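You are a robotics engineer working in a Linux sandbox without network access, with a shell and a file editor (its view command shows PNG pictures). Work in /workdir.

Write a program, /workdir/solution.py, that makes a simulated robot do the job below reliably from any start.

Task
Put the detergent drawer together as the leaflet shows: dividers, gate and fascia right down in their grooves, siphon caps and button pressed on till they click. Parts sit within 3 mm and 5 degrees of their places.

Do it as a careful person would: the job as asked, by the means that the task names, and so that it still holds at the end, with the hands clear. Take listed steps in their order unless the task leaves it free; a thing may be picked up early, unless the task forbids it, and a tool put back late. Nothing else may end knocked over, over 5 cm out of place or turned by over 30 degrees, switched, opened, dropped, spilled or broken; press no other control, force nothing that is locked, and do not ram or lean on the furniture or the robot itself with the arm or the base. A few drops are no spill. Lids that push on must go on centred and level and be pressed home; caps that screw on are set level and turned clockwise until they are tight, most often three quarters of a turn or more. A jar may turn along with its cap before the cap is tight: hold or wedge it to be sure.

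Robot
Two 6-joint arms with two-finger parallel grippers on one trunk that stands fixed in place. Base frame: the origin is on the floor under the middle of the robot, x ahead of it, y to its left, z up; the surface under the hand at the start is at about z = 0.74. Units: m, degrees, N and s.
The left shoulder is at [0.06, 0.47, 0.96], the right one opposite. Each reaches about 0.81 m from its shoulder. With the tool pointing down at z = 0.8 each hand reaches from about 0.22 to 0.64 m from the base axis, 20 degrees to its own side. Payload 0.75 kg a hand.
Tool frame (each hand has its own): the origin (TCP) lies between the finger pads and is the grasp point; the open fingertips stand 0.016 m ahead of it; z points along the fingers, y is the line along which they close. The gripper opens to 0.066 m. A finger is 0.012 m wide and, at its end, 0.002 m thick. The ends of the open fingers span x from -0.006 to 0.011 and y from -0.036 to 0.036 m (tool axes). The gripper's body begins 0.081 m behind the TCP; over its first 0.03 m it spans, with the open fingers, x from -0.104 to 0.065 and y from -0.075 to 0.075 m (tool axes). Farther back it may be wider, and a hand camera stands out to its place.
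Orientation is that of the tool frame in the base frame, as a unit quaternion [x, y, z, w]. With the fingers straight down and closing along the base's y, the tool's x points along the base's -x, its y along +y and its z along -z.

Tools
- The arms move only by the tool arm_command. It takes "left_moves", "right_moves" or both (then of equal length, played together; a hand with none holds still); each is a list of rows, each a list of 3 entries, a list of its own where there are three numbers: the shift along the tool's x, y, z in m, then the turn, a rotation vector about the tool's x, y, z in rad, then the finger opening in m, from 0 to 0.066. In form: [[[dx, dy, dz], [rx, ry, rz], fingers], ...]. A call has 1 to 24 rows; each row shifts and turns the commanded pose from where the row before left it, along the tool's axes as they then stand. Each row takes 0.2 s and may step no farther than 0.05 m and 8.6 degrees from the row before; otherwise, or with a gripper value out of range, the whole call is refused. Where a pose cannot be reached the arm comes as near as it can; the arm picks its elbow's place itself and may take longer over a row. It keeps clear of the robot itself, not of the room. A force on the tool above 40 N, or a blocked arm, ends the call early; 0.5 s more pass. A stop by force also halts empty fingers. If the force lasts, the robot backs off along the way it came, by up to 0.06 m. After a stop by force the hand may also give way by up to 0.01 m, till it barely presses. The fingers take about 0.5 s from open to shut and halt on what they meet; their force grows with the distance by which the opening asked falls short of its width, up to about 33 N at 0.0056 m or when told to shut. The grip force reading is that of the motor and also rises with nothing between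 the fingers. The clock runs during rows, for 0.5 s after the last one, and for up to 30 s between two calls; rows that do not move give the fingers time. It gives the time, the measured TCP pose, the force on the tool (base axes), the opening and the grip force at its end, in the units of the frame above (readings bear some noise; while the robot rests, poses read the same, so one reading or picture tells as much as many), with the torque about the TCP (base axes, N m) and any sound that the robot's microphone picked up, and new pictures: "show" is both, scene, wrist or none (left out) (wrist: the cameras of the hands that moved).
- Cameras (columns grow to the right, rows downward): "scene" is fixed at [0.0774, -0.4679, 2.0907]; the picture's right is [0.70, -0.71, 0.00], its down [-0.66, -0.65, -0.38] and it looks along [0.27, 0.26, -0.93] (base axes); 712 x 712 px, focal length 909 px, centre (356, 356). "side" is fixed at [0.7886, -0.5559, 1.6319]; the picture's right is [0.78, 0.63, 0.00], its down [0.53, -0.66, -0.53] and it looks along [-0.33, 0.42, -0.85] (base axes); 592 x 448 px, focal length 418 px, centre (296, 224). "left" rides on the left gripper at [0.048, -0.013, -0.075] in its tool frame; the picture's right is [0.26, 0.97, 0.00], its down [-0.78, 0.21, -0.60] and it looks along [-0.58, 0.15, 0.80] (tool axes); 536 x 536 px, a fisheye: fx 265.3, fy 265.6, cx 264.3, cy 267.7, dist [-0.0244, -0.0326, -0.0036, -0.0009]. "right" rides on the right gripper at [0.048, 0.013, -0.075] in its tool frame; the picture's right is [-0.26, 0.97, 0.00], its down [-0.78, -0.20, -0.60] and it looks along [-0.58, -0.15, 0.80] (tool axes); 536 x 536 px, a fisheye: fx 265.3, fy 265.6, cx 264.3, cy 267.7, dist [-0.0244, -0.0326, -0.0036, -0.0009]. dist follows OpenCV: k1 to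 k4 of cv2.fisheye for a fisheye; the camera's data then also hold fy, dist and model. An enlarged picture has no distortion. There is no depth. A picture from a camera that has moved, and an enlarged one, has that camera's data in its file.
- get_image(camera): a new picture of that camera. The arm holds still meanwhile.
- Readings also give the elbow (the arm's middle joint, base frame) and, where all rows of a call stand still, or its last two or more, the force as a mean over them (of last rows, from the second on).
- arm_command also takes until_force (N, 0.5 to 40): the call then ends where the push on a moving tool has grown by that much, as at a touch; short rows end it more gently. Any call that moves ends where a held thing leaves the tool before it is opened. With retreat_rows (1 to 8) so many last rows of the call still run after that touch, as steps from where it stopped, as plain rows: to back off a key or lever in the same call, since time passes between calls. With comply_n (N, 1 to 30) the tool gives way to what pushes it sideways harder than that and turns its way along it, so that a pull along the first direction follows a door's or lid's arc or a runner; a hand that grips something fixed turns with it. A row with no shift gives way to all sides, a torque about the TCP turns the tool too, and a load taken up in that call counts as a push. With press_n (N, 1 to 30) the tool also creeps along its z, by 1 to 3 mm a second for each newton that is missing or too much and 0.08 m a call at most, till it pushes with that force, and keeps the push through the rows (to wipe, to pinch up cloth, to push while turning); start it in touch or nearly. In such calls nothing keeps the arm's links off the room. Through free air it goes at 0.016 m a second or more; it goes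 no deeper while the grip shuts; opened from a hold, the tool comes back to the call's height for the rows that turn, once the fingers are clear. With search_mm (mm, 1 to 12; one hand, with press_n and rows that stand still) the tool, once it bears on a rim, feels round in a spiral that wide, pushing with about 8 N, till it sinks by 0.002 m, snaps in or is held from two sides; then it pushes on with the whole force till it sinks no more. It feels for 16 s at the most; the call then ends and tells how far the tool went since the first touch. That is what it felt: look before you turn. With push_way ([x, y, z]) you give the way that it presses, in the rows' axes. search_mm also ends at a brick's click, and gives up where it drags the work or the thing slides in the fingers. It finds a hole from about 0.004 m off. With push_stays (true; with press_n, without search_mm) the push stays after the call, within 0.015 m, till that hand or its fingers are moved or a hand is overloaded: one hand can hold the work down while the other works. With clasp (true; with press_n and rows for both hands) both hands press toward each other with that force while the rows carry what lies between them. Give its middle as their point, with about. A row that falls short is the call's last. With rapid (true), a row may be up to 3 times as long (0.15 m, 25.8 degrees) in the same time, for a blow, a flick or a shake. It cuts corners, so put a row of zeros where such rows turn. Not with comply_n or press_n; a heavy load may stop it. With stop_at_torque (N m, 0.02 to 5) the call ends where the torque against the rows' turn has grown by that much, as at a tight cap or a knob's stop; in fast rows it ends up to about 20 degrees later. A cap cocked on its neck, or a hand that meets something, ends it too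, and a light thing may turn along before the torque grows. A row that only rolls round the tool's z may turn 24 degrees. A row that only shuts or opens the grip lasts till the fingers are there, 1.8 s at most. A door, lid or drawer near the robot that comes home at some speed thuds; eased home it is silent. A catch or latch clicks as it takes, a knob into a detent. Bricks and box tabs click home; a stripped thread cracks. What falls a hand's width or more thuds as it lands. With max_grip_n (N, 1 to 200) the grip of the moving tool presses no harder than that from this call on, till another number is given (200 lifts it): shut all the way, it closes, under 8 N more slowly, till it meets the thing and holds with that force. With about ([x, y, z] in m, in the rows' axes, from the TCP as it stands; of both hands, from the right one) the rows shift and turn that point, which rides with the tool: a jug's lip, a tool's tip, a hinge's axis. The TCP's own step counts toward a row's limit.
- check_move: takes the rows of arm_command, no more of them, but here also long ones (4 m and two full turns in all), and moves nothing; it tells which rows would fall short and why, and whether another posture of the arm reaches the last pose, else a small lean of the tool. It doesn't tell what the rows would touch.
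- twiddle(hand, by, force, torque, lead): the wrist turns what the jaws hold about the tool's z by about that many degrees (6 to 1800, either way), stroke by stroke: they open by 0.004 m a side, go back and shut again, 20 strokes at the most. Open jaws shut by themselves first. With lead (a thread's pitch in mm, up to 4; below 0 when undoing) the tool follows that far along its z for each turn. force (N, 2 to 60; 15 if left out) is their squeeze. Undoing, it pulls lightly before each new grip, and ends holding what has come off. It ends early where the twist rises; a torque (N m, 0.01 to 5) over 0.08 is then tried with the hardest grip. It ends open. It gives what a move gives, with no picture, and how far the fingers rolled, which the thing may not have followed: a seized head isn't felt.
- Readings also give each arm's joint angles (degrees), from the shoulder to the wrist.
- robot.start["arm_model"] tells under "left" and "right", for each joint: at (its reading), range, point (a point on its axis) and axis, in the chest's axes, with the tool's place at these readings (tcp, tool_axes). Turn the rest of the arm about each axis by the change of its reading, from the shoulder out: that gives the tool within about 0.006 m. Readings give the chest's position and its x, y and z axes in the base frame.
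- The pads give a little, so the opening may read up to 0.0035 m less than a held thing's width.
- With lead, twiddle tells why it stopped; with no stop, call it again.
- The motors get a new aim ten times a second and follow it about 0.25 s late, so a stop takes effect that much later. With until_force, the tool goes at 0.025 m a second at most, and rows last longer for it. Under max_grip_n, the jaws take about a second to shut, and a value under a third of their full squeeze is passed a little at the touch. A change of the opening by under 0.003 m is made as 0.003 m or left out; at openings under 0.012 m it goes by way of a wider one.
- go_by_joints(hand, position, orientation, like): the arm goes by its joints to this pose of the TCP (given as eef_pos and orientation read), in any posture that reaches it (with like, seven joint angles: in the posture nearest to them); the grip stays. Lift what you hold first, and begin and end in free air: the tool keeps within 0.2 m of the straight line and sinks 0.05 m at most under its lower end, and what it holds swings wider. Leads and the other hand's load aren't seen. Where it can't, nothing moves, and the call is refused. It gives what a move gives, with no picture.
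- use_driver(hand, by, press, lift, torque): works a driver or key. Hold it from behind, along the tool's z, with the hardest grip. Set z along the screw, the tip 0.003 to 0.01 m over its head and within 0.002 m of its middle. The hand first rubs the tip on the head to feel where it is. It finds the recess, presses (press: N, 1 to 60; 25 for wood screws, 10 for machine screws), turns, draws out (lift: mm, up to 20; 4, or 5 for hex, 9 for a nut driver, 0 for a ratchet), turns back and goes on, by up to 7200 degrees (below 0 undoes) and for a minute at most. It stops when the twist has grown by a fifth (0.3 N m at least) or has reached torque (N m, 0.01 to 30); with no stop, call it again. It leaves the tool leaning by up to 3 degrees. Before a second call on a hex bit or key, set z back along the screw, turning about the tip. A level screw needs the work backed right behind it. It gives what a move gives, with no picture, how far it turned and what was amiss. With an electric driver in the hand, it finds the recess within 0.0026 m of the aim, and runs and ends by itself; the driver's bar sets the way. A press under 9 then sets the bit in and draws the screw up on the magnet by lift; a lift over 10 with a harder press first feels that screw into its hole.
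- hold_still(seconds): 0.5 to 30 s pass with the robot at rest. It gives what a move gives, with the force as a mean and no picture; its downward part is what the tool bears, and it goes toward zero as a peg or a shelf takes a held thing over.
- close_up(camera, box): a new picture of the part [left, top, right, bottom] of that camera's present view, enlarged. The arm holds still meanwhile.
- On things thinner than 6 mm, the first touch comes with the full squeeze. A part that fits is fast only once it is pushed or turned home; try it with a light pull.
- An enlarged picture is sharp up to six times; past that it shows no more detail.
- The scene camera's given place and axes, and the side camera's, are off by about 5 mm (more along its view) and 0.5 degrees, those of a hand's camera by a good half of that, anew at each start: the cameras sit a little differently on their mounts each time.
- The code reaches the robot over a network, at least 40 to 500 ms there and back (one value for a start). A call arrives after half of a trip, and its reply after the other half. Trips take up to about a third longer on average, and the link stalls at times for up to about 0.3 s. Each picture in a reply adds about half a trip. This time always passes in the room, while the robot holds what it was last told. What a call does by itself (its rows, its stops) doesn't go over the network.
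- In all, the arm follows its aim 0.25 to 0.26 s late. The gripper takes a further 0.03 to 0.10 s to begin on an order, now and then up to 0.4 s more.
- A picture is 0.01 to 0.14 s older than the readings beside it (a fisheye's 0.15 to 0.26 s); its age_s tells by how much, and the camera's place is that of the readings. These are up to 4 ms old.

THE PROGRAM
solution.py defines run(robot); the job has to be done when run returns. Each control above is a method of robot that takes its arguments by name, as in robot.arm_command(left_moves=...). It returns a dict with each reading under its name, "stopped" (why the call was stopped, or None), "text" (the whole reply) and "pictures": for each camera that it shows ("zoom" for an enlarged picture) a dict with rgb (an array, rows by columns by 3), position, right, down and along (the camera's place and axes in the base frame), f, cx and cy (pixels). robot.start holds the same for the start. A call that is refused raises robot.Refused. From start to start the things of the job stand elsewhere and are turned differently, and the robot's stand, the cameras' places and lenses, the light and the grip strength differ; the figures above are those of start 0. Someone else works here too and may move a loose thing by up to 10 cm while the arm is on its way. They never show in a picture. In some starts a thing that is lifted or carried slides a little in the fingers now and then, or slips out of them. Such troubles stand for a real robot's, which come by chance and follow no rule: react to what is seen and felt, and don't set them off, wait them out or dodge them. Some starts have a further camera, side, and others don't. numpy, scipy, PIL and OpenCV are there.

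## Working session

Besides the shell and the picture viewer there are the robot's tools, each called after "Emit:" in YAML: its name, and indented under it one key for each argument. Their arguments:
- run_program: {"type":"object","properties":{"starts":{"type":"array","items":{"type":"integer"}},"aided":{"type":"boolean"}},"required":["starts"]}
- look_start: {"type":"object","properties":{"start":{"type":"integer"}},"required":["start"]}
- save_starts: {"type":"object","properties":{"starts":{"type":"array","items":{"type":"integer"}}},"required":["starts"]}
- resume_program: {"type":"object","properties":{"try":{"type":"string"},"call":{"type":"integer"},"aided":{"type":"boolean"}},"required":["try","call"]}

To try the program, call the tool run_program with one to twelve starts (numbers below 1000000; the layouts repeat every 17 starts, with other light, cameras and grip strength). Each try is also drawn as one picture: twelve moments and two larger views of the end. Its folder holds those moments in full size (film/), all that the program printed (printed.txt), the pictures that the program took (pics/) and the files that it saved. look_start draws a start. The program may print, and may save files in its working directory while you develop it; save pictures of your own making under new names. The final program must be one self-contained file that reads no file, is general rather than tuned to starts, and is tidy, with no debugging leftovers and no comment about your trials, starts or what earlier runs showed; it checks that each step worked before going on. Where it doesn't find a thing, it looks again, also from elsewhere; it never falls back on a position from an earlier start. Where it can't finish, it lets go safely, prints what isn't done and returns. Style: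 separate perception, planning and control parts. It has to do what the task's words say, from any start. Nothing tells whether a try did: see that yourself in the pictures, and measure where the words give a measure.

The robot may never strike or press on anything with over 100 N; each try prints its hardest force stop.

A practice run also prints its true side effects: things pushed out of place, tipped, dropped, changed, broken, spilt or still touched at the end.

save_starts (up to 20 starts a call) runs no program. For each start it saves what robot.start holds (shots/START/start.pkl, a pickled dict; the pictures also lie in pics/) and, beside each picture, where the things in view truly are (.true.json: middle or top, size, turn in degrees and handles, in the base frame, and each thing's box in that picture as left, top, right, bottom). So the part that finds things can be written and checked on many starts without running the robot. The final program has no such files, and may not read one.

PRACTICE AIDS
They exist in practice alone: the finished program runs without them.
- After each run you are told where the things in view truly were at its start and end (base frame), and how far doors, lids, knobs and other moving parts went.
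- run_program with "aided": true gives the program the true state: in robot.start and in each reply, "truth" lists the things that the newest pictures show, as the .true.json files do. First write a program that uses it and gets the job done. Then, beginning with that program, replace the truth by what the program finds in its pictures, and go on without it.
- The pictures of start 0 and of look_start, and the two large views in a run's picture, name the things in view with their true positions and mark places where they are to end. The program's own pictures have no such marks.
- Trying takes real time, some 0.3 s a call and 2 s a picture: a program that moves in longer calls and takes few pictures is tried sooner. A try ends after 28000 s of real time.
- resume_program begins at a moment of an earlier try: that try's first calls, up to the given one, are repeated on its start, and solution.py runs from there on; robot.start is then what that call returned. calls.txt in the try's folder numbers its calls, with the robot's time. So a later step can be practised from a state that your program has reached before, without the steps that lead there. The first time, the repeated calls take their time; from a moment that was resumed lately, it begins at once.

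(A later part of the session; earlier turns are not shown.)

```bash
cd /workdir; cat src/55_stations.py
```

```text
MODEL_PLACE = flat_pose(0.4, 0, TABLE, 0)
POOR = -7.5


def flat_poses(xs, ys, yaws):
    """A grid of poses on the table."""
    poses = np.tile(np.array([flat_pose(0, 0, TABLE, yaw) for yaw in yaws]), (len(xs), len(ys), 1, 1, 1))
    poses[..., 0, 3], poses[..., 1, 3] = xs[:, None, None], ys[:, None]
    return poses


def footprint(corners):
    """Points, a centimetre apart, over the rectangle that these corners cover."""
    low, high = corners.min(0), corners.max(0)
    xs, ys = (np.linspace(a, b, int((b - a) / 0.01) + 2) for a, b in zip(low[:2], high[:2]))
    return np.array(box(xs, ys, (0,)))


def placed(poses, points):
    return np.swapaxes(poses[..., :3, :3] @ points.T + poses[..., :3, 3:], -1, -2)


def as_far_as(steps, step):
    """The relief of the drawer, at a model place, with all that the leaflet puts in before this step."""
    parts = [Thing(s.name, MODEL_PLACE @ s.seat) for s in steps[:steps.index(step)]]
    return Relief([Thing("drawer", MODEL_PLACE)] + parts)


def step_quality(step, choices, relief, arms, stations):
    """How well a step can be done with the drawer at each of these stations."""
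    best = np.full(len(stations), -np.inf)
    for choice in choices:
        quality = choice.quality + choice.leaving(MODEL_PLACE @ step.seat, relief, step.release)[0]
        quality = (quality + sight_quality(choice.arm, step.name, choice.grips)).ravel()
        rows = np.argsort(-quality)[:80]
        rows = rows[quality[rows] > -np.inf]
        if len(rows):
            tools = stations[:, None] @ choice.tools(step.seat).reshape(-1, 4, 4)[rows]
            best = np.maximum(best, (quality[rows] + reach_quality(choice.arm, tools)).max(1))
    if step.clicks:
        tops = placed(stations, apply(step.seat, KINDS[step.name].top[None]))[:, 0]
        best += np.max([pressing_tools(arm, tops, (0, 180))[1].max(1) for arm in arms], 0)
    return best


class Stations:
    """Places to which the drawer can be slid, on a grid through the place where it stands."""

    CELL, TURN = 0.015, 10

    def __init__(self, world):
        drawer = world.drawer
        (x, y), yaw = drawer.pose()[:2, 3], heading(drawer.pose()[:3, 0])
        steps = [np.arange(min(round((low - at) / self.CELL), -1), max(round((high - at) / self.CELL), 1) + 1)
                 for at, low, high in ((x, 0.29, 0.56), (y, -0.22, 0.16))]
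        steps.append(np.arange(-180, 180, self.TURN) // self.TURN)
        self.here = tuple(-axis[0] for axis in steps)
        self.axes = x + steps[0] * self.CELL, y + steps[1] * self.CELL, yaw + steps[2] * self.TURN
        self.poses = flat_poses(*self.axes)
        self.world = world
        self.relief = Relief(world.obstacles(but=world.with_parts(drawer)))
        outline = footprint(drawer.kind.corners)
        self.outline = outline[(np.abs(outline) > np.abs(outline).max(0) - 0.002)[:, :2].any(1)]
        self.crowding = self._crowding(self.poses, self.outline)

    def _crowding(self, poses, outline):
        """From 0 with room all round, over 1 close to something, to 100 in its way or off the table."""
        points = placed(poses, outline)
        low, near, wide = (self.relief.under(points, margin).max(-1) - TABLE for margin in (2, 9, 25))
        inside = (points[..., 0] - self.world.edge[0] - self.world.edge[1] * points[..., 1]).min(-1)
        return 100.0 * ((low > 0.002) | (inside < 0.005)) + (near > 0.002) + 2 * (wide > 0.03) + (inside < 0.03)

    def qualities(self, step, choices, relief, arms):
        """How well a step can be done at every third station."""
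        chosen = (self.crowding < 100) & (np.indices(self.crowding.shape).sum(0) % 3 == sum(self.here) % 3)
        chosen[self.here] = True
        quality = np.full(chosen.shape, -np.inf)
        quality[chosen] = step_quality(step, choices, relief, arms, self.poses[chosen])
        for part in self.world.loose(step.name):
            if not part.held:
                local = placed(np.linalg.inv(self.poses[chosen]), part.kind.skin[::8] @ part.pose()[:3, :3].T + part.pose()[:3, 3])
                distance = norm(np.maximum(np.abs(local[..., :2]) - self.outline[:, :2].max(0), 0), axis=-1).min(1)
                quality[chosen] -= 5 * (1 - ramp(distance, 0.01, 0.055)) ** 2
        if step.name == "fascia":
            quality[chosen] += self.room_for_fascia(step, self.poses[chosen])
        return quality

    def room_for_fascia(self, step, poses):
        """From 0 where the fascia, which juts out and reaches down to the table, has room, to -inf where it has none."""
        crowding = self._crowding(poses, footprint(apply(step.seat, KINDS[step.name].corners)))
        return np.where(crowding < 100, -2 * crowding, -np.inf)

    def _tolls(self, choices):
        """For the best grips on the drawer: what it costs to be at each station with it."""
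        ranked = sorted(((quality, choice, k) for choice in choices for k, quality in enumerate(choice.quality)),
                        key=lambda grip: -grip[0])[:60]
        near = ndimage.binary_dilation(self.crowding < 100) | (np.abs(
            np.moveaxis(np.indices(self.crowding.shape), 0, -1) - self.here).max(-1) < 3)
        tolls = np.full((len(ranked),) + near.shape, np.inf, np.float32)
        for toll, (_, choice, k) in zip(tolls, ranked):
            toll[near] = 1 + 2 * self.crowding[near] - reach_quality(choice.arm, self.poses[near] @ choice.grips.poses[k])
        return ranked, tolls / 100

    def plan_slide(self, choices, qualities):
        """A grip on the drawer, and its way to where the first of the steps can be done and all suit best; or None."""
        if not choices:
            return None
        overall = 0.3 * self.crowding
        for rank, quality in enumerate(q for q in qualities if q.max() > -np.inf):
            overall = overall + (0.85 ** (rank - 1) if rank else 2) * np.clip(quality.max() - quality, 0.7, 5 if rank else 10)
        possible = qualities[0] > -np.inf
        ranked, tolls = self._tolls(choices)
        costs = np.full(tolls.shape, np.inf, np.float32)
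        costs[(slice(None),) + self.here] = [-0.5 * quality for quality, _, _ in ranked]
        for _ in range(40):
            neighbours = ndimage.minimum_filter(costs, footprint=ndimage.generate_binary_structure(3, 1)[None], mode="nearest")
            costs = np.minimum(costs, neighbours + tolls)
        cells = np.moveaxis(np.indices(possible.shape), 0, -1)
        ideal = cells.reshape(-1, 3)[np.argmin(np.where(possible, overall, np.inf))]
        total = costs + np.where(possible, overall, 1000 + self.crowding + np.abs(cells - ideal).sum(-1))
        grip, *cell = np.unravel_index(total.argmin(), total.shape)
        way = [tuple(cell)]
        while way[-1] != self.here:
            around = [tuple(np.clip(np.add(way[-1], move), 0, np.array(possible.shape) - 1)) for move in box(*[(-1, 0, 1)] * 3)]
            way.append(min(around, key=lambda cell: costs[grip][cell]))
        if len(way) == 1:
            return None
        marks = np.array([[axis[k] for axis, k in zip(self.axes, cell)] for cell in way[::-1]])
        marks[1:-1] = (marks[:-2] + 2 * marks[1:-1] + marks[2:]) / 4
        plan = Plan(-total.min(), ranked[grip][1], ranked[grip][2], self.poses[tuple(cell)])
        plan.way, plan.cell = [flat_pose(x, y, TABLE, yaw) for x, y, yaw in marks], tuple(cell)
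        return plan


def free_spots(world, relief, kind, rest):
    """Poses in which a thing rests so on a level spot, and how much room there is around each."""
    spots = flat_poses(np.arange(0.27, 0.6, 0.025), np.arange(-0.5, 0.5, 0.025), np.arange(0, 360, 22.5)).reshape(-1, 4, 4)
    T = kind.resting(rest, 0, 0, 0)
    points = placed(spots, footprint(apply(T, kind.corners)))
    floor = ground(slabs(world.things), spots[:, :3, 3])
    flat = (relief.under(points, 10).max(1) < floor + 0.002) & (relief.under(points, 1).min(1) > floor - 0.002)
    flat &= points[..., 0].min(1) > world.edge[0] + 0.04
    goals = spots[flat] @ T
    goals[:, 2, 3] += floor[flat] - TABLE
    quality = -sum(ramp(relief.under(points[flat], margin).max(1) - floor[flat], 0.003, 0.04) for margin in (20, 35, 55))
    for part in set(world.loose()) & set(relief.bodies):
        quality -= 2 * (1 - ramp(norm(points[flat] - part.middle(), axis=-1).min(1) - part.kind.radius, 0.03, 0.08))
    quality -= 2 * ramp(np.abs(goals[:, 1, 3]), 0.3, 0.5)
    rows = np.argsort(-quality + 0.3 * np.random.default_rng(0).random(len(quality)))[:1200]
    return goals[rows], quality[rows]


def over_drawer(world, tools):
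    """From 0 to 1: how far a leaning hand hangs into the circle in which the drawer turns."""
    hands = tools[..., :3, 3] - 0.11 * tools[..., :3, 2]
    return ramp(lean(tools), 15, 35) * (1 - ramp(norm((hands - world.drawer.middle())[..., :2], axis=-1), 0.17, 0.27))


def plan_setting_down(arms, step, choices, step_relief, world):
    """A way to put a part down so that it can be taken to its seat from there, or at least be stood up; or None."""
    kind, grips = KINDS[step.name], GRIPS[step.name]
    thing = max(choices, key=lambda choice: choice.quality.max()).thing
    choices = [choice for choice in choices if choice.thing is thing]
    others = world.obstacles(but=[thing])
    relief = Relief(others)
    onward = leaving_quality(MODEL_PLACE @ step.seat @ grips.poses, grips.widths, step_relief, step.release)[0]
    onward = np.tile(onward.reshape(kind.turns, -1).max(0), kind.turns) + sight_quality(arms[0], step.name, grips)
    in_stages = thing.sprawls() and len(kind.steady) == len(kind.rests)
    if in_stages:
        onward = np.maximum(onward, leaving_quality(MODEL_PLACE @ grips.poses, grips.widths, Relief([]), 0.002)[0] - 6)
    offers = []
    for rest in kind.steady:
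        T = kind.resting(rest, 0, 0, 0)
        goals, quality = free_spots(world, relief, kind, rest)
        again = taking_quality(MODEL_PLACE @ T @ grips.poses, grips, Relief([]), Relief([Thing(step.name, MODEL_PLACE @ T)]))
        again += onward
        rows = np.argsort(-again)[:60]
        tools = goals[:, None] @ grips.poses[rows]
        again = again[rows] - 2 * over_drawer(world, tools)
        quality += np.max([(again + reach_quality(arm, tools)).max(1) for arm in arms], 0)
        quality -= 3 * (norm(goals[:, :3, 3] - thing.pose()[:3, 3], axis=1) < 0.06) * (goals[:, :3, 2] @ thing.pose()[:3, 2] > 0.8)
        there = np.full(len(goals), -np.inf)
        for choice in choices:
            first = (choice.quality + choice.leaving(MODEL_PLACE @ T, Relief([]), 0.002)[0]).ravel()
            rows = np.argsort(-first)[:60]
            tools = goals[:, None] @ choice.tools(np.eye(4)).reshape(-1, 4, 4)[rows]
            there = np.maximum(there, (first[rows] + reach_quality(choice.arm, tools)).max(1))
        offers += [offer for offer in zip(quality + there, goals) if offer[0] > -np.inf]
    for _, goal in sorted(offers, key=lambda offer: -offer[0])[:40]:
        plan = plan_move(choices, goal, relief, 0.002, by_sight=False)
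        if plan:
            there = Thing(step.name, plan.goal)
            if any(np.isfinite(choice.leaving(MODEL_PLACE @ step.seat, step_relief, step.release)[0][:, choice.grips.seats]).any()
                   or in_stages and there.lies() for choice in choices_for(arms, [there], others + [there])):
                return plan
    return None


def plan_clearing(world, arms, steps, step):
    """A way to put aside another part that keeps the gripper from this step's part; or None."""
    def ease(but):
        return max((choice.quality.max() for choice in choices_for(arms, wanted, world.obstacles(but))), default=-100)

    wanted = world.loose(step.name)
    near = [part for part in world.loose() if part not in wanted and not part.held
            and any(norm(part.middle() - thing.middle()) < part.kind.radius + thing.kind.radius + 0.08 for thing in wanted)]
    for part in sorted(near, key=lambda part: -ease([part])):
        choices = choices_for(arms, [part], world.obstacles())
        if choices and ease([part]) > ease([]) + 1 or ease(near) > ease([]) + 50:
            later = next(later for later in steps if later.name == part.name and not later.done)
            plan = choices and plan_setting_down(arms, later, choices, as_far_as(steps, later), world)
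            if plan:
                return plan
    return None


def plan_seating(world, arms, step, station):
    """The best way to take a step's part to its seat, were the drawer at this station; or None."""
    drawer = world.drawer
    here, drawer.frame.T = drawer.frame.T, station
    try:
        choices = choices_for(arms, world.loose(step.name), world.obstacles())
        return plan_move(choices, station @ step.seat, Relief(world.obstacles()), step.release)
    finally:
        drawer.frame.T = here


def plan_sliding(world, arms, step, stations, qualities):
    """A way to slide the drawer to a station that keeps its promise when all around it is counted in; or None."""
    choices, quality, cells = choices_for(arms, [world.drawer], world.obstacles()), qualities[0], np.indices(qualities[0].shape)
    for _ in range(12):
        slide = stations.plan_slide(choices, qualities)
        if not slide or quality[slide.cell] == -np.inf:
            return slide
        there = plan_seating(world, arms, step, slide.goal)
        worth = there.quality if there else -np.inf
        note("  station", slide.goal[:2, 3], round(heading(slide.goal[:3, 0])), quality[slide.cell].round(1), round(worth, 1))  #DEV
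        if worth > quality[slide.cell] - 2:
            return slide
        near = (np.abs(np.moveaxis(cells, 0, -1) - slide.cell) <= (3, 3, 2)).all(-1)
        near[stations.here] = False
        quality[near] = np.minimum(quality[near], worth)
        if not quality[stations.here] < quality.max() - 2.5:
            break
    return None


def plan_next(world, arms, steps, step, done_before):
    """What to do next for a step, and the plan: "seat" its part, "slide" the drawer, "set down" or "clear" a part."""
    def want(step):
        anywhere = world.obstacles(but=world.with_parts(world.drawer))
        return step, choices_for(arms, world.loose(step.name), anywhere), as_far_as(steps, step), arms

    choices, step_relief = choices_for(arms, world.loose(step.name), world.obstacles()), as_far_as(steps, step)
    plan, stations = plan_seating(world, arms, step, world.drawer.pose()), Stations(world)
    quality = stations.qualities(*want(step))
    if step.name == "fascia" and stations.room_for_fascia(step, world.drawer.pose()[None]) == -np.inf and done_before.count("slide") < 4:
        plan = None
    if not plan:
        quality[stations.here] = -np.inf
    note("next", step.name, plan and round(plan.quality, 1), quality[stations.here].round(1), "best", quality.max().round(1))  #DEV
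    if quality.max() < POOR and "clear" not in done_before:
        detour = plan_clearing(world, arms, steps, step)
        if detour:
            return "clear", detour
    if quality.max() < POOR and choices and "set down" not in done_before:
        detour = plan_setting_down(arms, step, choices, step_relief, world)
        if detour and detour.quality > quality.max() + 1.5:
            return "set down", detour
    if quality[stations.here] < quality.max() - 2.5 and not (plan and "slide" in done_before):
        qualities = [quality] + [stations.qualities(*want(later)) for later in steps[steps.index(step) + 1:]]
        slide = plan_sliding(world, arms, step, stations, qualities)
        if slide:
            return "slide", slide
    if plan:
        return "seat", plan
    detour = choices and plan_setting_down(arms, step, choices, step_relief, world)
    if not detour and choices and choices[0].thing.held:
        detour = plan_putting_away(world, choices[0].arm)
    detour = detour or plan_clearing(world, arms, steps, step)
    if not detour:
        raise Trouble("there is no way to get the %s to its place" % step.name)
    return "set down", detour


def plan_freeing(world, arms, step):
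    """A way to slide the drawer off whatever may be under its fascia; or None."""
    stations = Stations(world)
    room = stations.room_for_fascia(step, stations.poses) - np.where(stations.crowding < 100, 0, np.inf)
    if room[stations.here] > min(room.max(), 0) - 1:
        return None
    room[stations.here] = -np.inf
    return stations.plan_slide(choices_for(arms, [world.drawer], world.obstacles()), [room])


def plan_again(world, plan, step):
    """The plan brought up to date with what was seen since; None if it has lost much of its worth."""
    relief = Relief(world.obstacles(but=[plan.thing]))
    choices = choices_for([plan.arm], [plan.thing], world.obstacles())
    if step:
        fresh = plan_move(choices, world.drawer.pose() @ step.seat, relief, step.release)
    else:
        fresh = plan_move(choices, plan.goal, relief, 0.002, by_sight=False)
    return fresh if fresh and fresh.quality > plan.quality - 3 else None


def plan_putting_away(world, arm):
    """The best free spot on which to put what an arm holds; askew if it has turned too far between the pads."""
    kind, relief = arm.holds.kind, Relief(world.obstacles())
    choices, closing = choices_for([arm], [arm.holds], []), arm.holds.frame.T[1, :3]
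    offers = []
    for tilt, rest in itertools.product(range(-180, 180, 15), kind.rests):
        R = rest @ rot(closing, tilt)
        tool = pose(rotation=R) @ inverse(arm.holds.frame.T)
        offers += [(abs(tilt) + lean(tool) / 2, R)] * int(level_enough(tool, 50))
    for limit, (_, R) in itertools.product((0.002, 0.02), sorted(offers, key=lambda offer: offer[0])):
        goals, quality = free_spots(world, relief, kind, R)
        quality += reach_quality(arm, goals @ inverse(arm.holds.frame.T))
        for row in np.argsort(-quality)[:20]:
            plan = plan_move(choices, goals[row], relief, limit, by_sight=False)
            if plan:
                return plan
    raise Trouble("there is no room to lay down the %s" % arm.holds.name)


def plan_end_views(arm, cap):
    """Tool poses, the best first, from which the hand's camera faces an end of a lying cap."""
    axis, start = cap.pose()[:3, 2], arm.tool()
    eye = arm.camera.frame.world()[:3, 3] - cap.middle()
    offers = []
    for offset in (0.08, -0.08, 0.11, -0.11, 0.14, -0.14):
        shift = (offset * unit(axis * (1, 1, 0)) - eye) * (1, 1, 0)
        sight = eye + shift - np.sign(offset) * 0.02 * axis
        facing, ahead = np.sign(offset) * unit(sight) @ axis, -unit(sight) @ arm.camera.frame.world()[:3, 2]
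        tool = shifted(start, shift)
        quality = min(facing, 0.55) + 0.3 * min(ahead, 0.8) - norm(shift) / 3 + 0.04 * reach_quality(arm, tool[None])[0]
        if facing > 0.4 and quality > -np.inf:
            offers.append((quality, tool))
    return [tool for _, tool in sorted(offers, key=lambda offer: -offer[0])]


def apart(tools, other):
    """For each tool pose, how far its hand stays from the other arm."""
    elbow, wrist = other.kinematics.links(other.q)[1][2:4]
    points = np.vstack([apply(other.tool(), HAND_POINTS[::3]), np.linspace(elbow, wrist, 12)])
    return cKDTree(points).query(placed(tools, HAND_CORNERS))[0].min(-1)


def plan_side_view(watcher, holder, relief):
    """A way for the free hand to where its camera sees the part in the other one from the side; or None."""
    def axes(ahead, up):
        return np.c_[unit(np.cross(np.cross(ahead, up), ahead)), unit(np.cross(ahead, up)), ahead]

    thing, hand = holder.holds, Body(hand_shapes(holder.width), holder.frame)
    camera, points = watcher.camera.nominal, apply(thing.pose(), thing.kind.skin[:40])
    gaze = axes(unit(unit(FINGERTIP - camera[:3, 3]) + 0.6 * Z), X)
    offers = []
    for yaw, dip, distance in itertools.product(range(0, 360, 15), (20, 28, 36, 44), (0.2, 0.25, 0.3, 0.36)):
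        sight = rot(Z, yaw) @ rot(Y, dip) @ X
        eye = thing.middle() - distance * sight
        turns = np.array([rot(sight, roll) @ axes(sight, Z) @ gaze.T for roll in (0, -30, 30, -60, 60)])
        tools = np.array([pose(eye - R @ camera[:3, 3], R) for R in turns])
        quality = reach_quality(watcher, tools) + (lean(tools) / 52) ** 2 - np.array([0, 0.05, 0.05, 0.2, 0.2])
        if quality.max() > -np.inf:
            hidden = cast([hand, *relief.bodies], eye, unit(points - eye))[0] < norm(points - eye, axis=1)
            quality += 3 * abs(sight @ holder.tool()[:3, 1]) - dip / 30 - 6 * distance - 6 * hidden.mean()
            offers += [offer for offer in zip(quality, tools) if offer[0] > -np.inf]
    for _, tool in sorted(offers, key=lambda offer: -offer[0]):
        if relief.rise(tool[None], WIDEST, 14)[0] < -0.02 and apart(tool[None], holder)[0] > 0.12:
            way = plan_way(watcher, tool, relief)
            if watcher.can_follow(way) and apart(np.array([watcher.calibration.true_pose(q) for q in way]), holder).min() > 0.1:
                return way
    return None


def plan_search(world, arms):
    """Arms and tool poses from which a hand's camera looks down on the boards and on the table between them."""
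    spots = [board.middle() for board in world.boards]
    spots += [np.array([x, y, TABLE]) for x in (0.3, 0.5) for y in (-0.4, -0.2, 0, 0.2, 0.4)]
    turns = np.array([pose(rotation=rot(Z, yaw) @ DOWN @ rot(Y, tilt)) for yaw in range(0, 360, 30) for tilt in (0, 15)])
    for spot in spots:
        offers = []
        for arm in arms:
            tools = turns.copy()
            tools[:, :3, 3] = spot - turns[:, :3, :3] @ apply(arm.camera.nominal, (0, -0.05, 0.25))
            offers += [(quality, arm, tool) for quality, tool in zip(reach_quality(arm, tools), tools)
                       if quality > -np.inf and not arm.holds]
        if offers:
            yield max(offers, key=lambda offer: offer[0])[1:]


class Entry:
    """A held part's way into its guide; poses and shifts of the part are in the drawer's frame."""

    HEDGES = ((0, 0), (0, 0), (-2.5, 0), (2.5, 0), (0, 1.8), (0, -1.8), (-4.5, 0), (4.5, 0))

    def __init__(self, step, plan, drawer):
        self.step, self.arm, self.thing, self.drawer = step, plan.arm, plan.thing, drawer
        self.goal = inverse(drawer.pose()) @ plan.goal
        self.sight = (self.goal @ inverse(self.thing.frame.T) @ self.arm.camera.frame.T)[:3, 3] - self.goal[:3, 3]
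        self.vary()

    def vary(self):
        """Chooses the step's next try: each approach in turn, with the aim moved along or across the line of sight."""
        approaches = sorted(self.step.approaches, key=lambda approach: -approach.low @ self.sight)
        tries = list(itertools.product(self.HEDGES, approaches))
        (along, across), self.approach = tries[self.step.tries % len(tries)]
        self.feet = np.array([self.approach.low, -self.approach.low]) @ self.goal[:3, :3]
        x, y = unit(self.sight[:2])
        shift = self.approach.play * (along * x - across * y, along * y + across * x)
        self.mouth = self.approach.start(shifted(self.goal, np.r_[shift, self.step.entry]))

    def way(self):
        return self.drawer.pose()[:3, :3] @ self.approach.way

    def tool_for(self, T):
        return self.drawer.pose() @ T @ inverse(self.thing.frame.T)

    def tool_before(self, distance):
        return self.tool_for(shifted(self.mouth, -distance * self.approach.way))

    def tool_aloft(self):
        return shifted(self.tool_before(0.009), 0.024 * Z)

    def feet_from(self, T):
        return apply(inverse(self.drawer.pose()) @ self.thing.pose(), self.feet) - apply(T, self.feet)

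    def off_line(self):
        """How far the feet, going on as they are, would miss their marks, in shares of the play."""
        misses, way = self.feet_from(self.mouth), self.approach.way
        return np.abs((misses - misses[:, 2:] / way[2] * way)[:, :2] / self.approach.play).max()

    def depths(self):
        return self.step.entry - self.feet_from(self.goal)[:, 2]

    def depth(self):
        return self.depths().min()

    def tips_over(self):
        """Whether the high corner hangs while the low one goes on, so that the part turns between the pads."""
        return np.subtract(*self.depths()) > np.ptp(apply(self.mouth, self.feet)[:, 2]) + 0.0015

    def in_guide(self):
        return np.abs(self.feet_from(self.goal)[:, :2]).max() < (0.007 if self.step.clicks else 0.0035)

    def region(self):
        guide = apply(self.drawer.pose() @ self.goal, self.thing.kind.corners)
        return np.vstack([self.thing.corners(), guide, cube(guide.mean(0), 0.04)])

    def detail(self):
        """What to enlarge besides: a small part, or the end of the fascia that enters first."""
        foot = apply(self.drawer.pose() @ self.mouth, self.feet[0])
        if self.step.clicks:
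            return np.vstack([self.thing.corners(), cube(foot, 0.006)])
        if self.step.name == "fascia":
            return cube(foot + 0.02 * Z, 0.025)
```

```bash
cd /workdir; cat src/70_job.py
```

```text
# ======================================================================================
# Control: the job
# ======================================================================================

WATCH_FROM = 1


class Job:
    def __init__(self, robot):
        self.robot, self.world = robot, World(robot)
        self.arms = [Arm(robot, "left"), Arm(robot, "right")]
        self.arms[0].partner, self.arms[1].partner = self.arms[::-1]
        self.steps, self.upset = leaflet_steps(), False

    # ---- getting about ----

    def go(self, arm, goal):
        """Takes one tool to a pose, with the other one out of the way."""
        if goal is not arm.rest:
            self.park(arm.partner)
        relief, arm.bound_for = Relief(self.world.obstacles()), goal
        goal = shifted(goal, Z * np.clip(relief.rise(goal[None], arm.opening, 4)[0] + 0.006, 0, 0.1))
        arm.trim = np.zeros(6)
        arm.follow(plan_way(arm, goal, relief), exact=False)

    def park(self, arm):
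        if gap(arm.tool(), arm.rest)[0] > 0.04:
            self.go(arm, arm.rest)

    def find_mount(self, arm):
        views, widths = [], []
        for opening in (0.02, 0.045):
            arm.grip(opening)
            views.append(arm.camera.view(apply(arm.tool(), box((-0.02, 0.02), (-0.035, 0.035), (0, 0.02))), arm.width))
            widths.append(arm.width)
        arm.camera.find_mount(views, widths)

    def see(self, arm, points, thing, **options):
        """Looks, and makes sure that a thing is there."""
        clear = 0.18 if thing.name == "button" else 0.28
        views = self.world.look(arm, points, **options)
        if thing.score < clear and "sought" not in options:
            views = self.world.look(arm, points, sought=thing, **options)
        if thing.score < clear:
            raise Trouble("the %s is not where it was" % thing.name)
        return views

    def post_watcher(self, holder):
        """Brings the free hand to where it sees the held part from the side; tells whether it got there."""
        watcher, drawer = holder.partner, self.world.drawer
        way = not watcher.holds and plan_side_view(watcher, holder, Relief(self.world.obstacles()))
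        if not way:
            return False
        watcher.opening = WIDEST
        try:
            watcher.follow(way)
        except Trouble as trouble:
            note("watcher stopped", trouble)  #DEV
            self.free_hand(watcher)
            return False
        self.world.look(watcher, drawer.corners())
        return drawer.score > 0.35

    # ---- taking and letting go ----

    def inspect(self, plan):
        """Has a close look at what is to be taken."""
        arm, thing = plan.arm, plan.thing
        arm.grip(WIDEST)
        self.go(arm, shifted(thing.pose() @ plan.grip, 0.07 * Z))
        region = cube(apply(thing.pose(), plan.grip[:3, 3]), 0.07)
        if thing.name in ("cap", "button"):
            self.world.look(arm, region, sought=thing)
            region = cube(thing.middle(), 0.035)
        self.see(arm, region, thing, sought=thing, doubted=True)
        if thing.name == "cap" and thing.lies():
            self.see_ends(arm, thing)
        thing.square_up()

    def see_ends(self, arm, cap):
        """Looks at a lying cap from beyond either end till it is clear which one is open."""
        for tool in plan_end_views(arm, cap):
            if cap.certainty < 0.7:
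                self.go(arm, tool)
                self.world.look(arm, cube(cap.middle(), 0.06), cap.corners(), sought=cap, doubted=True)

    def take(self, plan):
        """Shuts the fingers on a thing, unless a last look shows that it lies otherwise; tells whether it did."""
        arm, thing, world = plan.arm, plan.thing, self.world
        note("take", thing.name, arm.side, round(plan.quality, 2), "lean", lean(thing.pose() @ plan.grip).round(), plan.grip[:3, 3] / MM, plan.width, plan.room)  #DEV

        def grip(height=0.0):
            return shifted(thing.pose() @ plan.grip, height * Z)

        def look(**options):
            self.see(arm, cube(apply(grip(), FINGERTIP), 0.035), thing, **options)

        if (np.array(gap(arm.tool(), grip(0.07))) > (0.015, 5)).any():
            self.go(arm, grip(0.07))
        arm.grip(plan.width + plan.room)
        arm.line(grip(0.028))
        expected = grip()
        look(sought=thing, doubted=thing.score < 0.45 or thing.name in ("button", "fascia"))
        if (np.array(gap(expected, grip())) > (0.02, 15)).any() or Relief(world.obstacles()).hand_rise(grip()[None], 0) > 0:
            note("lies otherwise", gap(expected, grip()))  #DEV
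            arm.lift(0.045)
            return False
        clear = max(thing.corners()[:, 2].max() - apply(grip(), FINGERTIP)[2], 0.004) + 0.004
        arm.aim(grip(min(clear, 0.018)), -Z, FINGERTIP, 0.8)
        look()
        if not self.lower_fingers(arm, grip()):
            raise Trouble("the fingers do not get to the %s" % thing.name)
        arm.grip(0)
        note("gripped", difference(arm.tool() @ pose(FINGERTIP), grip() @ pose(FINGERTIP))[:3] / MM, arm.width)  #DEV
        if not arm.has(plan.width):
            arm.grip(plan.width + plan.room)
            raise Trouble("the fingers missed the %s" % thing.name)
        thing.grip, thing.may_seat, arm.holds, arm.held_width = plan.grip, plan.seats, thing, plan.width
        thing.as_gripped = thing.between_pads(inverse(arm.tool()) @ thing.pose())
        thing.attach(arm.frame, thing.as_gripped)
        return True

    @staticmethod
    def lower_fingers(arm, goal):
        """Brings the open fingers down to a pose, or onto the floor just above it; tells whether they got there."""
        trim, height, short = arm.trim, 0.0, 0.0
        for tries in range(8):
            miss = arm.aim(shifted(goal, height * Z), -Z, FINGERTIP, 0.6)
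            if np.abs(miss @ goal[:3, :3]).max() < (1.1 + tries / 6) * MM or norm(miss) > 0.005 and norm(arm.force()) > 18:
                break
            if short > 0.0015 and -miss[2] > 0.75 * short:
                arm.trim, height, short = trim, height - miss[2], 0.0
                note("floor", height / MM)  #DEV
                if height > 0.0045:
                    return False
            else:
                short = -miss[2]
        return norm(miss) < 0.004

    def pick_up(self, plan):
        arm, thing = plan.arm, plan.thing
        if not self.take(plan):
            return False
        arm.lift(0.04, 0.04)
        self.world.look(arm, cube(thing.middle(), 0.06), thing.corners(), sought=thing, aloft=True)
        if not arm.has(plan.width):
            raise Trouble("the %s slipped from the fingers" % thing.name)
        return True

    def let_go(self, arm, parent=None):
        """Opens the fingers and lifts them off; what they held is then fixed to the parent frame."""
        thing = arm.holds
        T = thing.pose() if parent is None else inverse(parent.world()) @ thing.pose()
        thing.attach(parent, T)
        thing.grip, arm.holds = None, None
        arm.grip(arm.held_width + ROOM_TO_LEAVE)
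        arm.lift(0.035)

    # ---- the three kinds of move ----

    def slide(self, plan):
        """Slides the drawer along the table."""
        arm, drawer = plan.arm, plan.thing
        note("slide to", plan.goal[:2, 3], heading(plan.goal[:3, 0]), len(plan.way))  #DEV
        if not self.take(plan):
            return
        start = drawer.pose()
        tools = [shifted(T, 0.0015 * Z) @ inverse(drawer.frame.T) for T in [start] + plan.way[1:]]
        arm.follow([arm.calibration.joints_for(between(a, b, share)) for a, b in zip(tools, tools[1:]) for share in (1 / 3, 2 / 3, 1)])
        self.let_go(arm)
        drawer.frame.T = flat_pose(*drawer.pose()[:2, 3], TABLE, heading(drawer.pose()[:3, 0]))
        arm.grip(WIDEST)
        self.see(arm, drawer.corners(), drawer, sought=drawer)
        note("slid to", drawer.pose()[:2, 3], heading(drawer.pose()[:3, 0]))  #DEV

    def set_down(self, plan):
        """Puts the held part on the table, to take it anew."""
        arm, thing, world = plan.arm, plan.thing, self.world
        note("set down at", plan.goal[:3, 3], plan.goal[2, :3])  #DEV

        def tool(height):
            return shifted(plan.goal, height * Z) @ inverse(thing.frame.T)

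        self.go(arm, tool(0.03))
        world.look(arm, cube(thing.middle() - 0.03 * Z, 0.1), thing.corners(), sought=thing, aloft=True)
        arm.aim(tool(0.006), -Z, FINGERTIP, 0.9)
        arm.aim(tool(-0.001), -Z, FINGERTIP, 0.0, back=0.009)
        self.let_go(arm)
        thing.frame.T = come_to_rest(thing.kind, turned(thing.pose(), level(thing.pose()), thing.middle()), slabs(world.things))
        arm.grip(WIDEST)
        self.see(arm, cube(thing.middle(), 0.1), thing, sought=thing, doubted=True)
        thing.square_up()

    def insert(self, step, plan):
        """Starts the held part in its guide, slides it down as far as the fingers have room, and lets go."""
        arm, thing, drawer = plan.arm, plan.thing, self.world.drawer
        entry = Entry(step, plan, drawer)

        def look(**options):
            views = self.see(arm, entry.region(), drawer, detail=entry.detail(), **options)
            if watched and entry.depth() < 0.01:
                self.world.watch(arm.partner, thing, views[-1])
            note("rel", (entry.feet_from(entry.goal) - step.entry * Z).ravel() / MM, round(entry.off_line(), 1))  #DEV
            if not arm.has(arm.held_width):
                raise Trouble("the %s slipped from the fingers" % thing.name)

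        step.goal = entry.goal
        for each in self.arms:
            each.heard_click = False
        self.go(arm, entry.tool_aloft())
        checkpoint(self, "hover", plan=plan)  #DEV
        watched = False
        for attempt in range(8):
            if attempt < 2 and step.tries >= WATCH_FROM and not watched:
                watched = self.post_watcher(arm)
            step.tries += 1
            look(sought=drawer, aloft=not watched)
            thing.may_seat &= gap(thing.frame.T, thing.as_gripped)[1] < 25
            if not thing.may_seat:
                raise Trouble("the %s is not the right way round in the fingers" % thing.name)
            note("try", step.tries, entry.approach.low / MM, watched)  #DEV
            self.line_up(arm, entry, look)
            if self.enter(arm, entry, look) and self.descend(arm, entry, look):
                break
            arm.lift(max(entry.depth(), 0) + 0.02, 0.03)
            entry.vary()
            arm.line(entry.tool_aloft(), exact=False)
        else:
            thing.may_seat = not step.clicks
            raise Trouble("the %s does not enter its guide" % step.name)
        self.let_go(arm, drawer.frame)
        thing.frame.T, thing.seated, step.thing = step.goal, True, thing
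        self.park(arm.partner)
        checkpoint(self, "released", plan=plan)  #DEV

    @staticmethod
    def line_up(arm, entry, look):
        """Comes at the guide anew till the part stands just before it, and in line with it."""
        pivot = apply(entry.thing.frame.T, entry.feet.mean(0))
        arm.aim(entry.tool_before(0.009), entry.way(), pivot, 0.9)
        look()
        for tries in range(14):
            arm.aim(entry.tool_before(0.003 / -entry.approach.way[2]), entry.way(), pivot, 0.45)
            if entry.off_line() < 1 + tries / 14:
                look()
                if entry.off_line() < 1.15 + tries / 14:
                    return

    @staticmethod
    def enter(arm, entry, look):
        """Goes on into the mouth of the guide; tells whether the part is in it."""
        arm.advance(entry.way() * (entry.feet_from(entry.mouth)[0, 2] + entry.approach.depth) / -entry.approach.way[2])
        look(sought=entry.drawer)
        for least in (-0.001, 0.0025, 0.0035):
            if entry.depth() < 0.0015 and entry.depths().max() > least and not entry.tips_over():
                arm.advance(-0.003 * Z)
                look()
        return entry.depth() > 0.0015 and entry.in_guide()

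    def descend(self, arm, entry, look):
        """Slides the part down as far as the fingers have room; tells whether it may be let go."""
        step, around = entry.step, Relief(self.world.obstacles())
        rise = max(around.rise(entry.tool_for(entry.goal)[None], arm.held_width + room, 2)[0] for room in (0, ROOM_TO_LEAVE))
        rise = np.clip(rise, step.rests_at + 0.0005, step.release)
        note("down", rise)  #DEV
        if step.clicks:
            arm.advance(Z * min(rise + entry.depth() - step.entry, 0))
            look()  #DEV
            return True
        arm.line(entry.tool_for(shifted(entry.goal, rise * Z)), 0.02)
        look(sought=entry.drawer)
        return entry.depth() > min(0.012, 0.3 * step.entry) and entry.in_guide()

    # ---- making sure ----

    def off_seat(self, arm, thing, seat):
        """Looks at a part in the drawer; tells how far it is from its seat: sideways and at its highest corner."""
        drawer, thing.frame.T = self.world.drawer, seat
        self.see(arm, cube(thing.middle(), 0.06), drawer, sought=drawer, checked=thing)
        moves = apply(thing.frame.T, thing.kind.corners) - apply(seat, thing.kind.corners)
        note("off seat", thing.name, round(thing.score, 2), moves.mean(0) / MM, moves[:, 2].max() / MM)  #DEV
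        return norm(moves.mean(0)[:2]), moves[:, 2].max()

    def clicked(self):
        return any(arm.heard_click for arm in self.arms)

    def press(self, step):
        """Pushes a part down with the shut fingertips, harder till it is home; tells the arm, and whether it is."""
        world, thing = self.world, step.thing

        def top():
            return apply(thing.pose(), thing.kind.top)

        def over(height):
            return shifted(tool, top() + height * Z - apply(tool, FINGERTIP))

        arm, tool = plan_press(self.arms, thing, Relief(world.obstacles()))
        self.go(arm, over(0.035))
        arm.grip(0)
        self.off_seat(arm, thing, step.goal)
        arm.aim(over(0.012), -Z, FINGERTIP, 0.8)
        self.see(arm, cube(top(), 0.05), world.drawer)
        for tries in range(6):
            arm.aim(over(0.004), -Z, FINGERTIP, 0.6)
            if norm((apply(arm.tool(), FINGERTIP) - top())[:2]) < (1.3 + tries / 3) * MM:
                break
        before = apply(arm.tool(), FINGERTIP)  #DEV
        for force in (9, 16, 23, 30) if step.clicks else (6, 12, 18):
            arm.press(force, 2)
            proud = (apply(arm.tool(), FINGERTIP) - apply(world.drawer.pose() @ step.goal, thing.kind.top))[2]
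            note("pressed", force, lean(tool).round(), (apply(arm.tool(), FINGERTIP) - before) / MM, arm.force(), "proud", round(proud / MM, 1))  #DEV
            home = self.clicked() if step.clicks else proud < 0.004
            if home:
                break
        arm.advance(0.05 * Z, 0.05)
        arm.anchor()
        arm.line(over(0.035), exact=False)
        return arm, home

    def secure(self, arm, step):
        """Checks the part that was put in, and presses it home if it needs that.

        Seen from above, a plate's height is known only roughly; in doubt it is pressed and felt.
        """
        felt_home = False
        for tries in range(3):
            if tries or not arm:
                arm, felt_home = self.press(step)
            aside, above = self.off_seat(arm, step.thing, step.goal)
            looks_home = step.thing.score > 0.2 and aside < 0.002 and above < max(0.002, 0.16 * step.entry * felt_home)
            if self.clicked() if step.clicks else looks_home:
                step.thing.frame.T, step.done = step.goal, True
                return
        raise Trouble("the %s is not right down" % step.name)

    def look_in_seat(self, step):
        """A part that was lost over its guide may have dropped into it."""
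        world, thing = self.world, Thing(step.name, step.goal)
        thing.attach(world.drawer.frame, step.goal)
        thing.seated = True
        others = [t for t in world.things if t.seated or t.name != step.name or norm(t.middle() - thing.middle()) > 0.03]
        arm, tool = plan_press(self.arms, thing, Relief(world.obstacles()))
        arm.grip(WIDEST)
        self.go(arm, shifted(tool, 0.04 * Z))
        before, world.things = world.things, others + [thing]
        try:
            if self.off_seat(arm, thing, step.goal)[0] < 0.002 and thing.score > 0.35:
                step.thing = thing
        finally:
            if not step.thing:
                world.things = before
        step.goal = step.thing and step.goal

    # ---- the whole ----

    def do(self, step):
        """Gets a step's part into the drawer, sliding that or setting the part down on the way if need be."""
        done = []
        while len(done) < 10:
            what, plan = plan_next(self.world, self.arms, self.steps, step, done)
            done.append(what)
            if what == "slide":
                self.inspect(plan)
                self.slide(plan)
                continue
            if not plan.arm.holds:
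                self.inspect(plan)
                aim = step if what == "seat" else None
                plan = plan_again(self.world, plan, aim)
                plan = plan and self.pick_up(plan) and plan_again(self.world, plan, aim)
            if plan and what != "seat":
                self.set_down(plan)
            elif plan:
                self.insert(step, plan)
                self.secure(plan.arm, step)
                checkpoint(self, "done " + step.name)  #DEV
                return
        raise Trouble("the %s does not get to its place" % step.name)

    def make_sure_of(self, name):
        """Sees to it that a loose part of this name is known; looks again, more closely and from elsewhere."""
        world, parts = self.world, [step.name for step in self.steps]

        if not world.loose(name):
            self.start_afresh(zoom=5)
        for arm, tool in plan_search(world, self.arms) if not world.loose(name) else ():
            arm.grip(WIDEST)
            self.go(arm, tool)
            world.search_from(arm, parts)
            if world.loose(name):
                break
        if not world.loose(name):
            raise Trouble("the %s is nowhere to be seen" % name)

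    def prepare(self):
        for arm in self.arms:
            arm.anchor()
            self.find_mount(arm)
            self.park(arm)
        self.world.survey([step.name for step in self.steps])

    def free_hand(self, arm):
        """After a mishap: lifts a hand clear; it keeps a part that it still holds."""
        if not arm.anchored:
            arm.anchor()
        thing = arm.holds
        if thing and (thing.name == "drawer" or not arm.has(arm.held_width)):
            self.let_go(arm)
        elif not thing and arm.width > arm.opening + 0.0007:
            arm.grip(arm.width + ROOM_TO_LEAVE)
        if apply(arm.tool(), FINGERTIP)[2] < TABLE + 0.12:
            arm.lift(0.06, 0.04)
        self.park(arm)

    def start_afresh(self, zoom=3):
        for arm in sorted(self.arms, key=lambda arm: -arm.tool()[2, 3]):
            self.free_hand(arm)
        self.world.survey([step.name for step in self.steps], zoom)

    def put_away(self):
        """Sets down whatever part is in a hand."""
        for arm in self.arms:
            if arm.holds:
                plan = plan_putting_away(self.world, arm)
                self.set_down(plan)

    def persist(self, action, tries):
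        """Tries an action till it goes through, starting afresh after each mishap; tells whether it did."""
        for attempt in range(tries):
            try:
                if self.upset:
                    self.start_afresh(zoom=3 + attempt // 2 % 2)
                self.upset = False
                action()
                return True
            except Exception as trouble:
                if not isinstance(trouble, Trouble): note(__import__("traceback").format_exc())  #DEV
                note("TROUBLE", trouble)  #DEV
                print(trouble)
                self.upset = True
                for arm in self.arms:
                    arm.snags += [arm.bound_for] * (arm.bound_for is not arm.rest)
                    arm.bound_for = arm.rest
                checkpoint(self, "trouble")  #DEV
        return False

    def carry_out(self, step):
        if step.goal is not None and not step.thing and not any(arm.holds for arm in self.arms):
            self.look_in_seat(step)
        if step.thing:
            plan = step.name == "fascia" and plan_freeing(self.world, self.arms, step)
            if plan:
                self.inspect(plan)
                self.slide(plan)
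            self.secure(None, step)
        else:
            self.make_sure_of(step.name)
            self.do(step)

    def run(self):
        self.persist(self.prepare, 3)
        checkpoint(self, "surveyed")  #DEV
        self.carry_on()

    def carry_on(self):
        for step in self.steps:
            if not step.done and not self.persist(lambda: self.carry_out(step), 9):  #DEV
                break
        self.persist(self.put_away, 3)
        self.persist(self.start_afresh, 2)
        missing = [step.name for step in self.steps if not step.done]
        print("Not done: " + ", ".join(missing) if missing else "The drawer is put together.")
```

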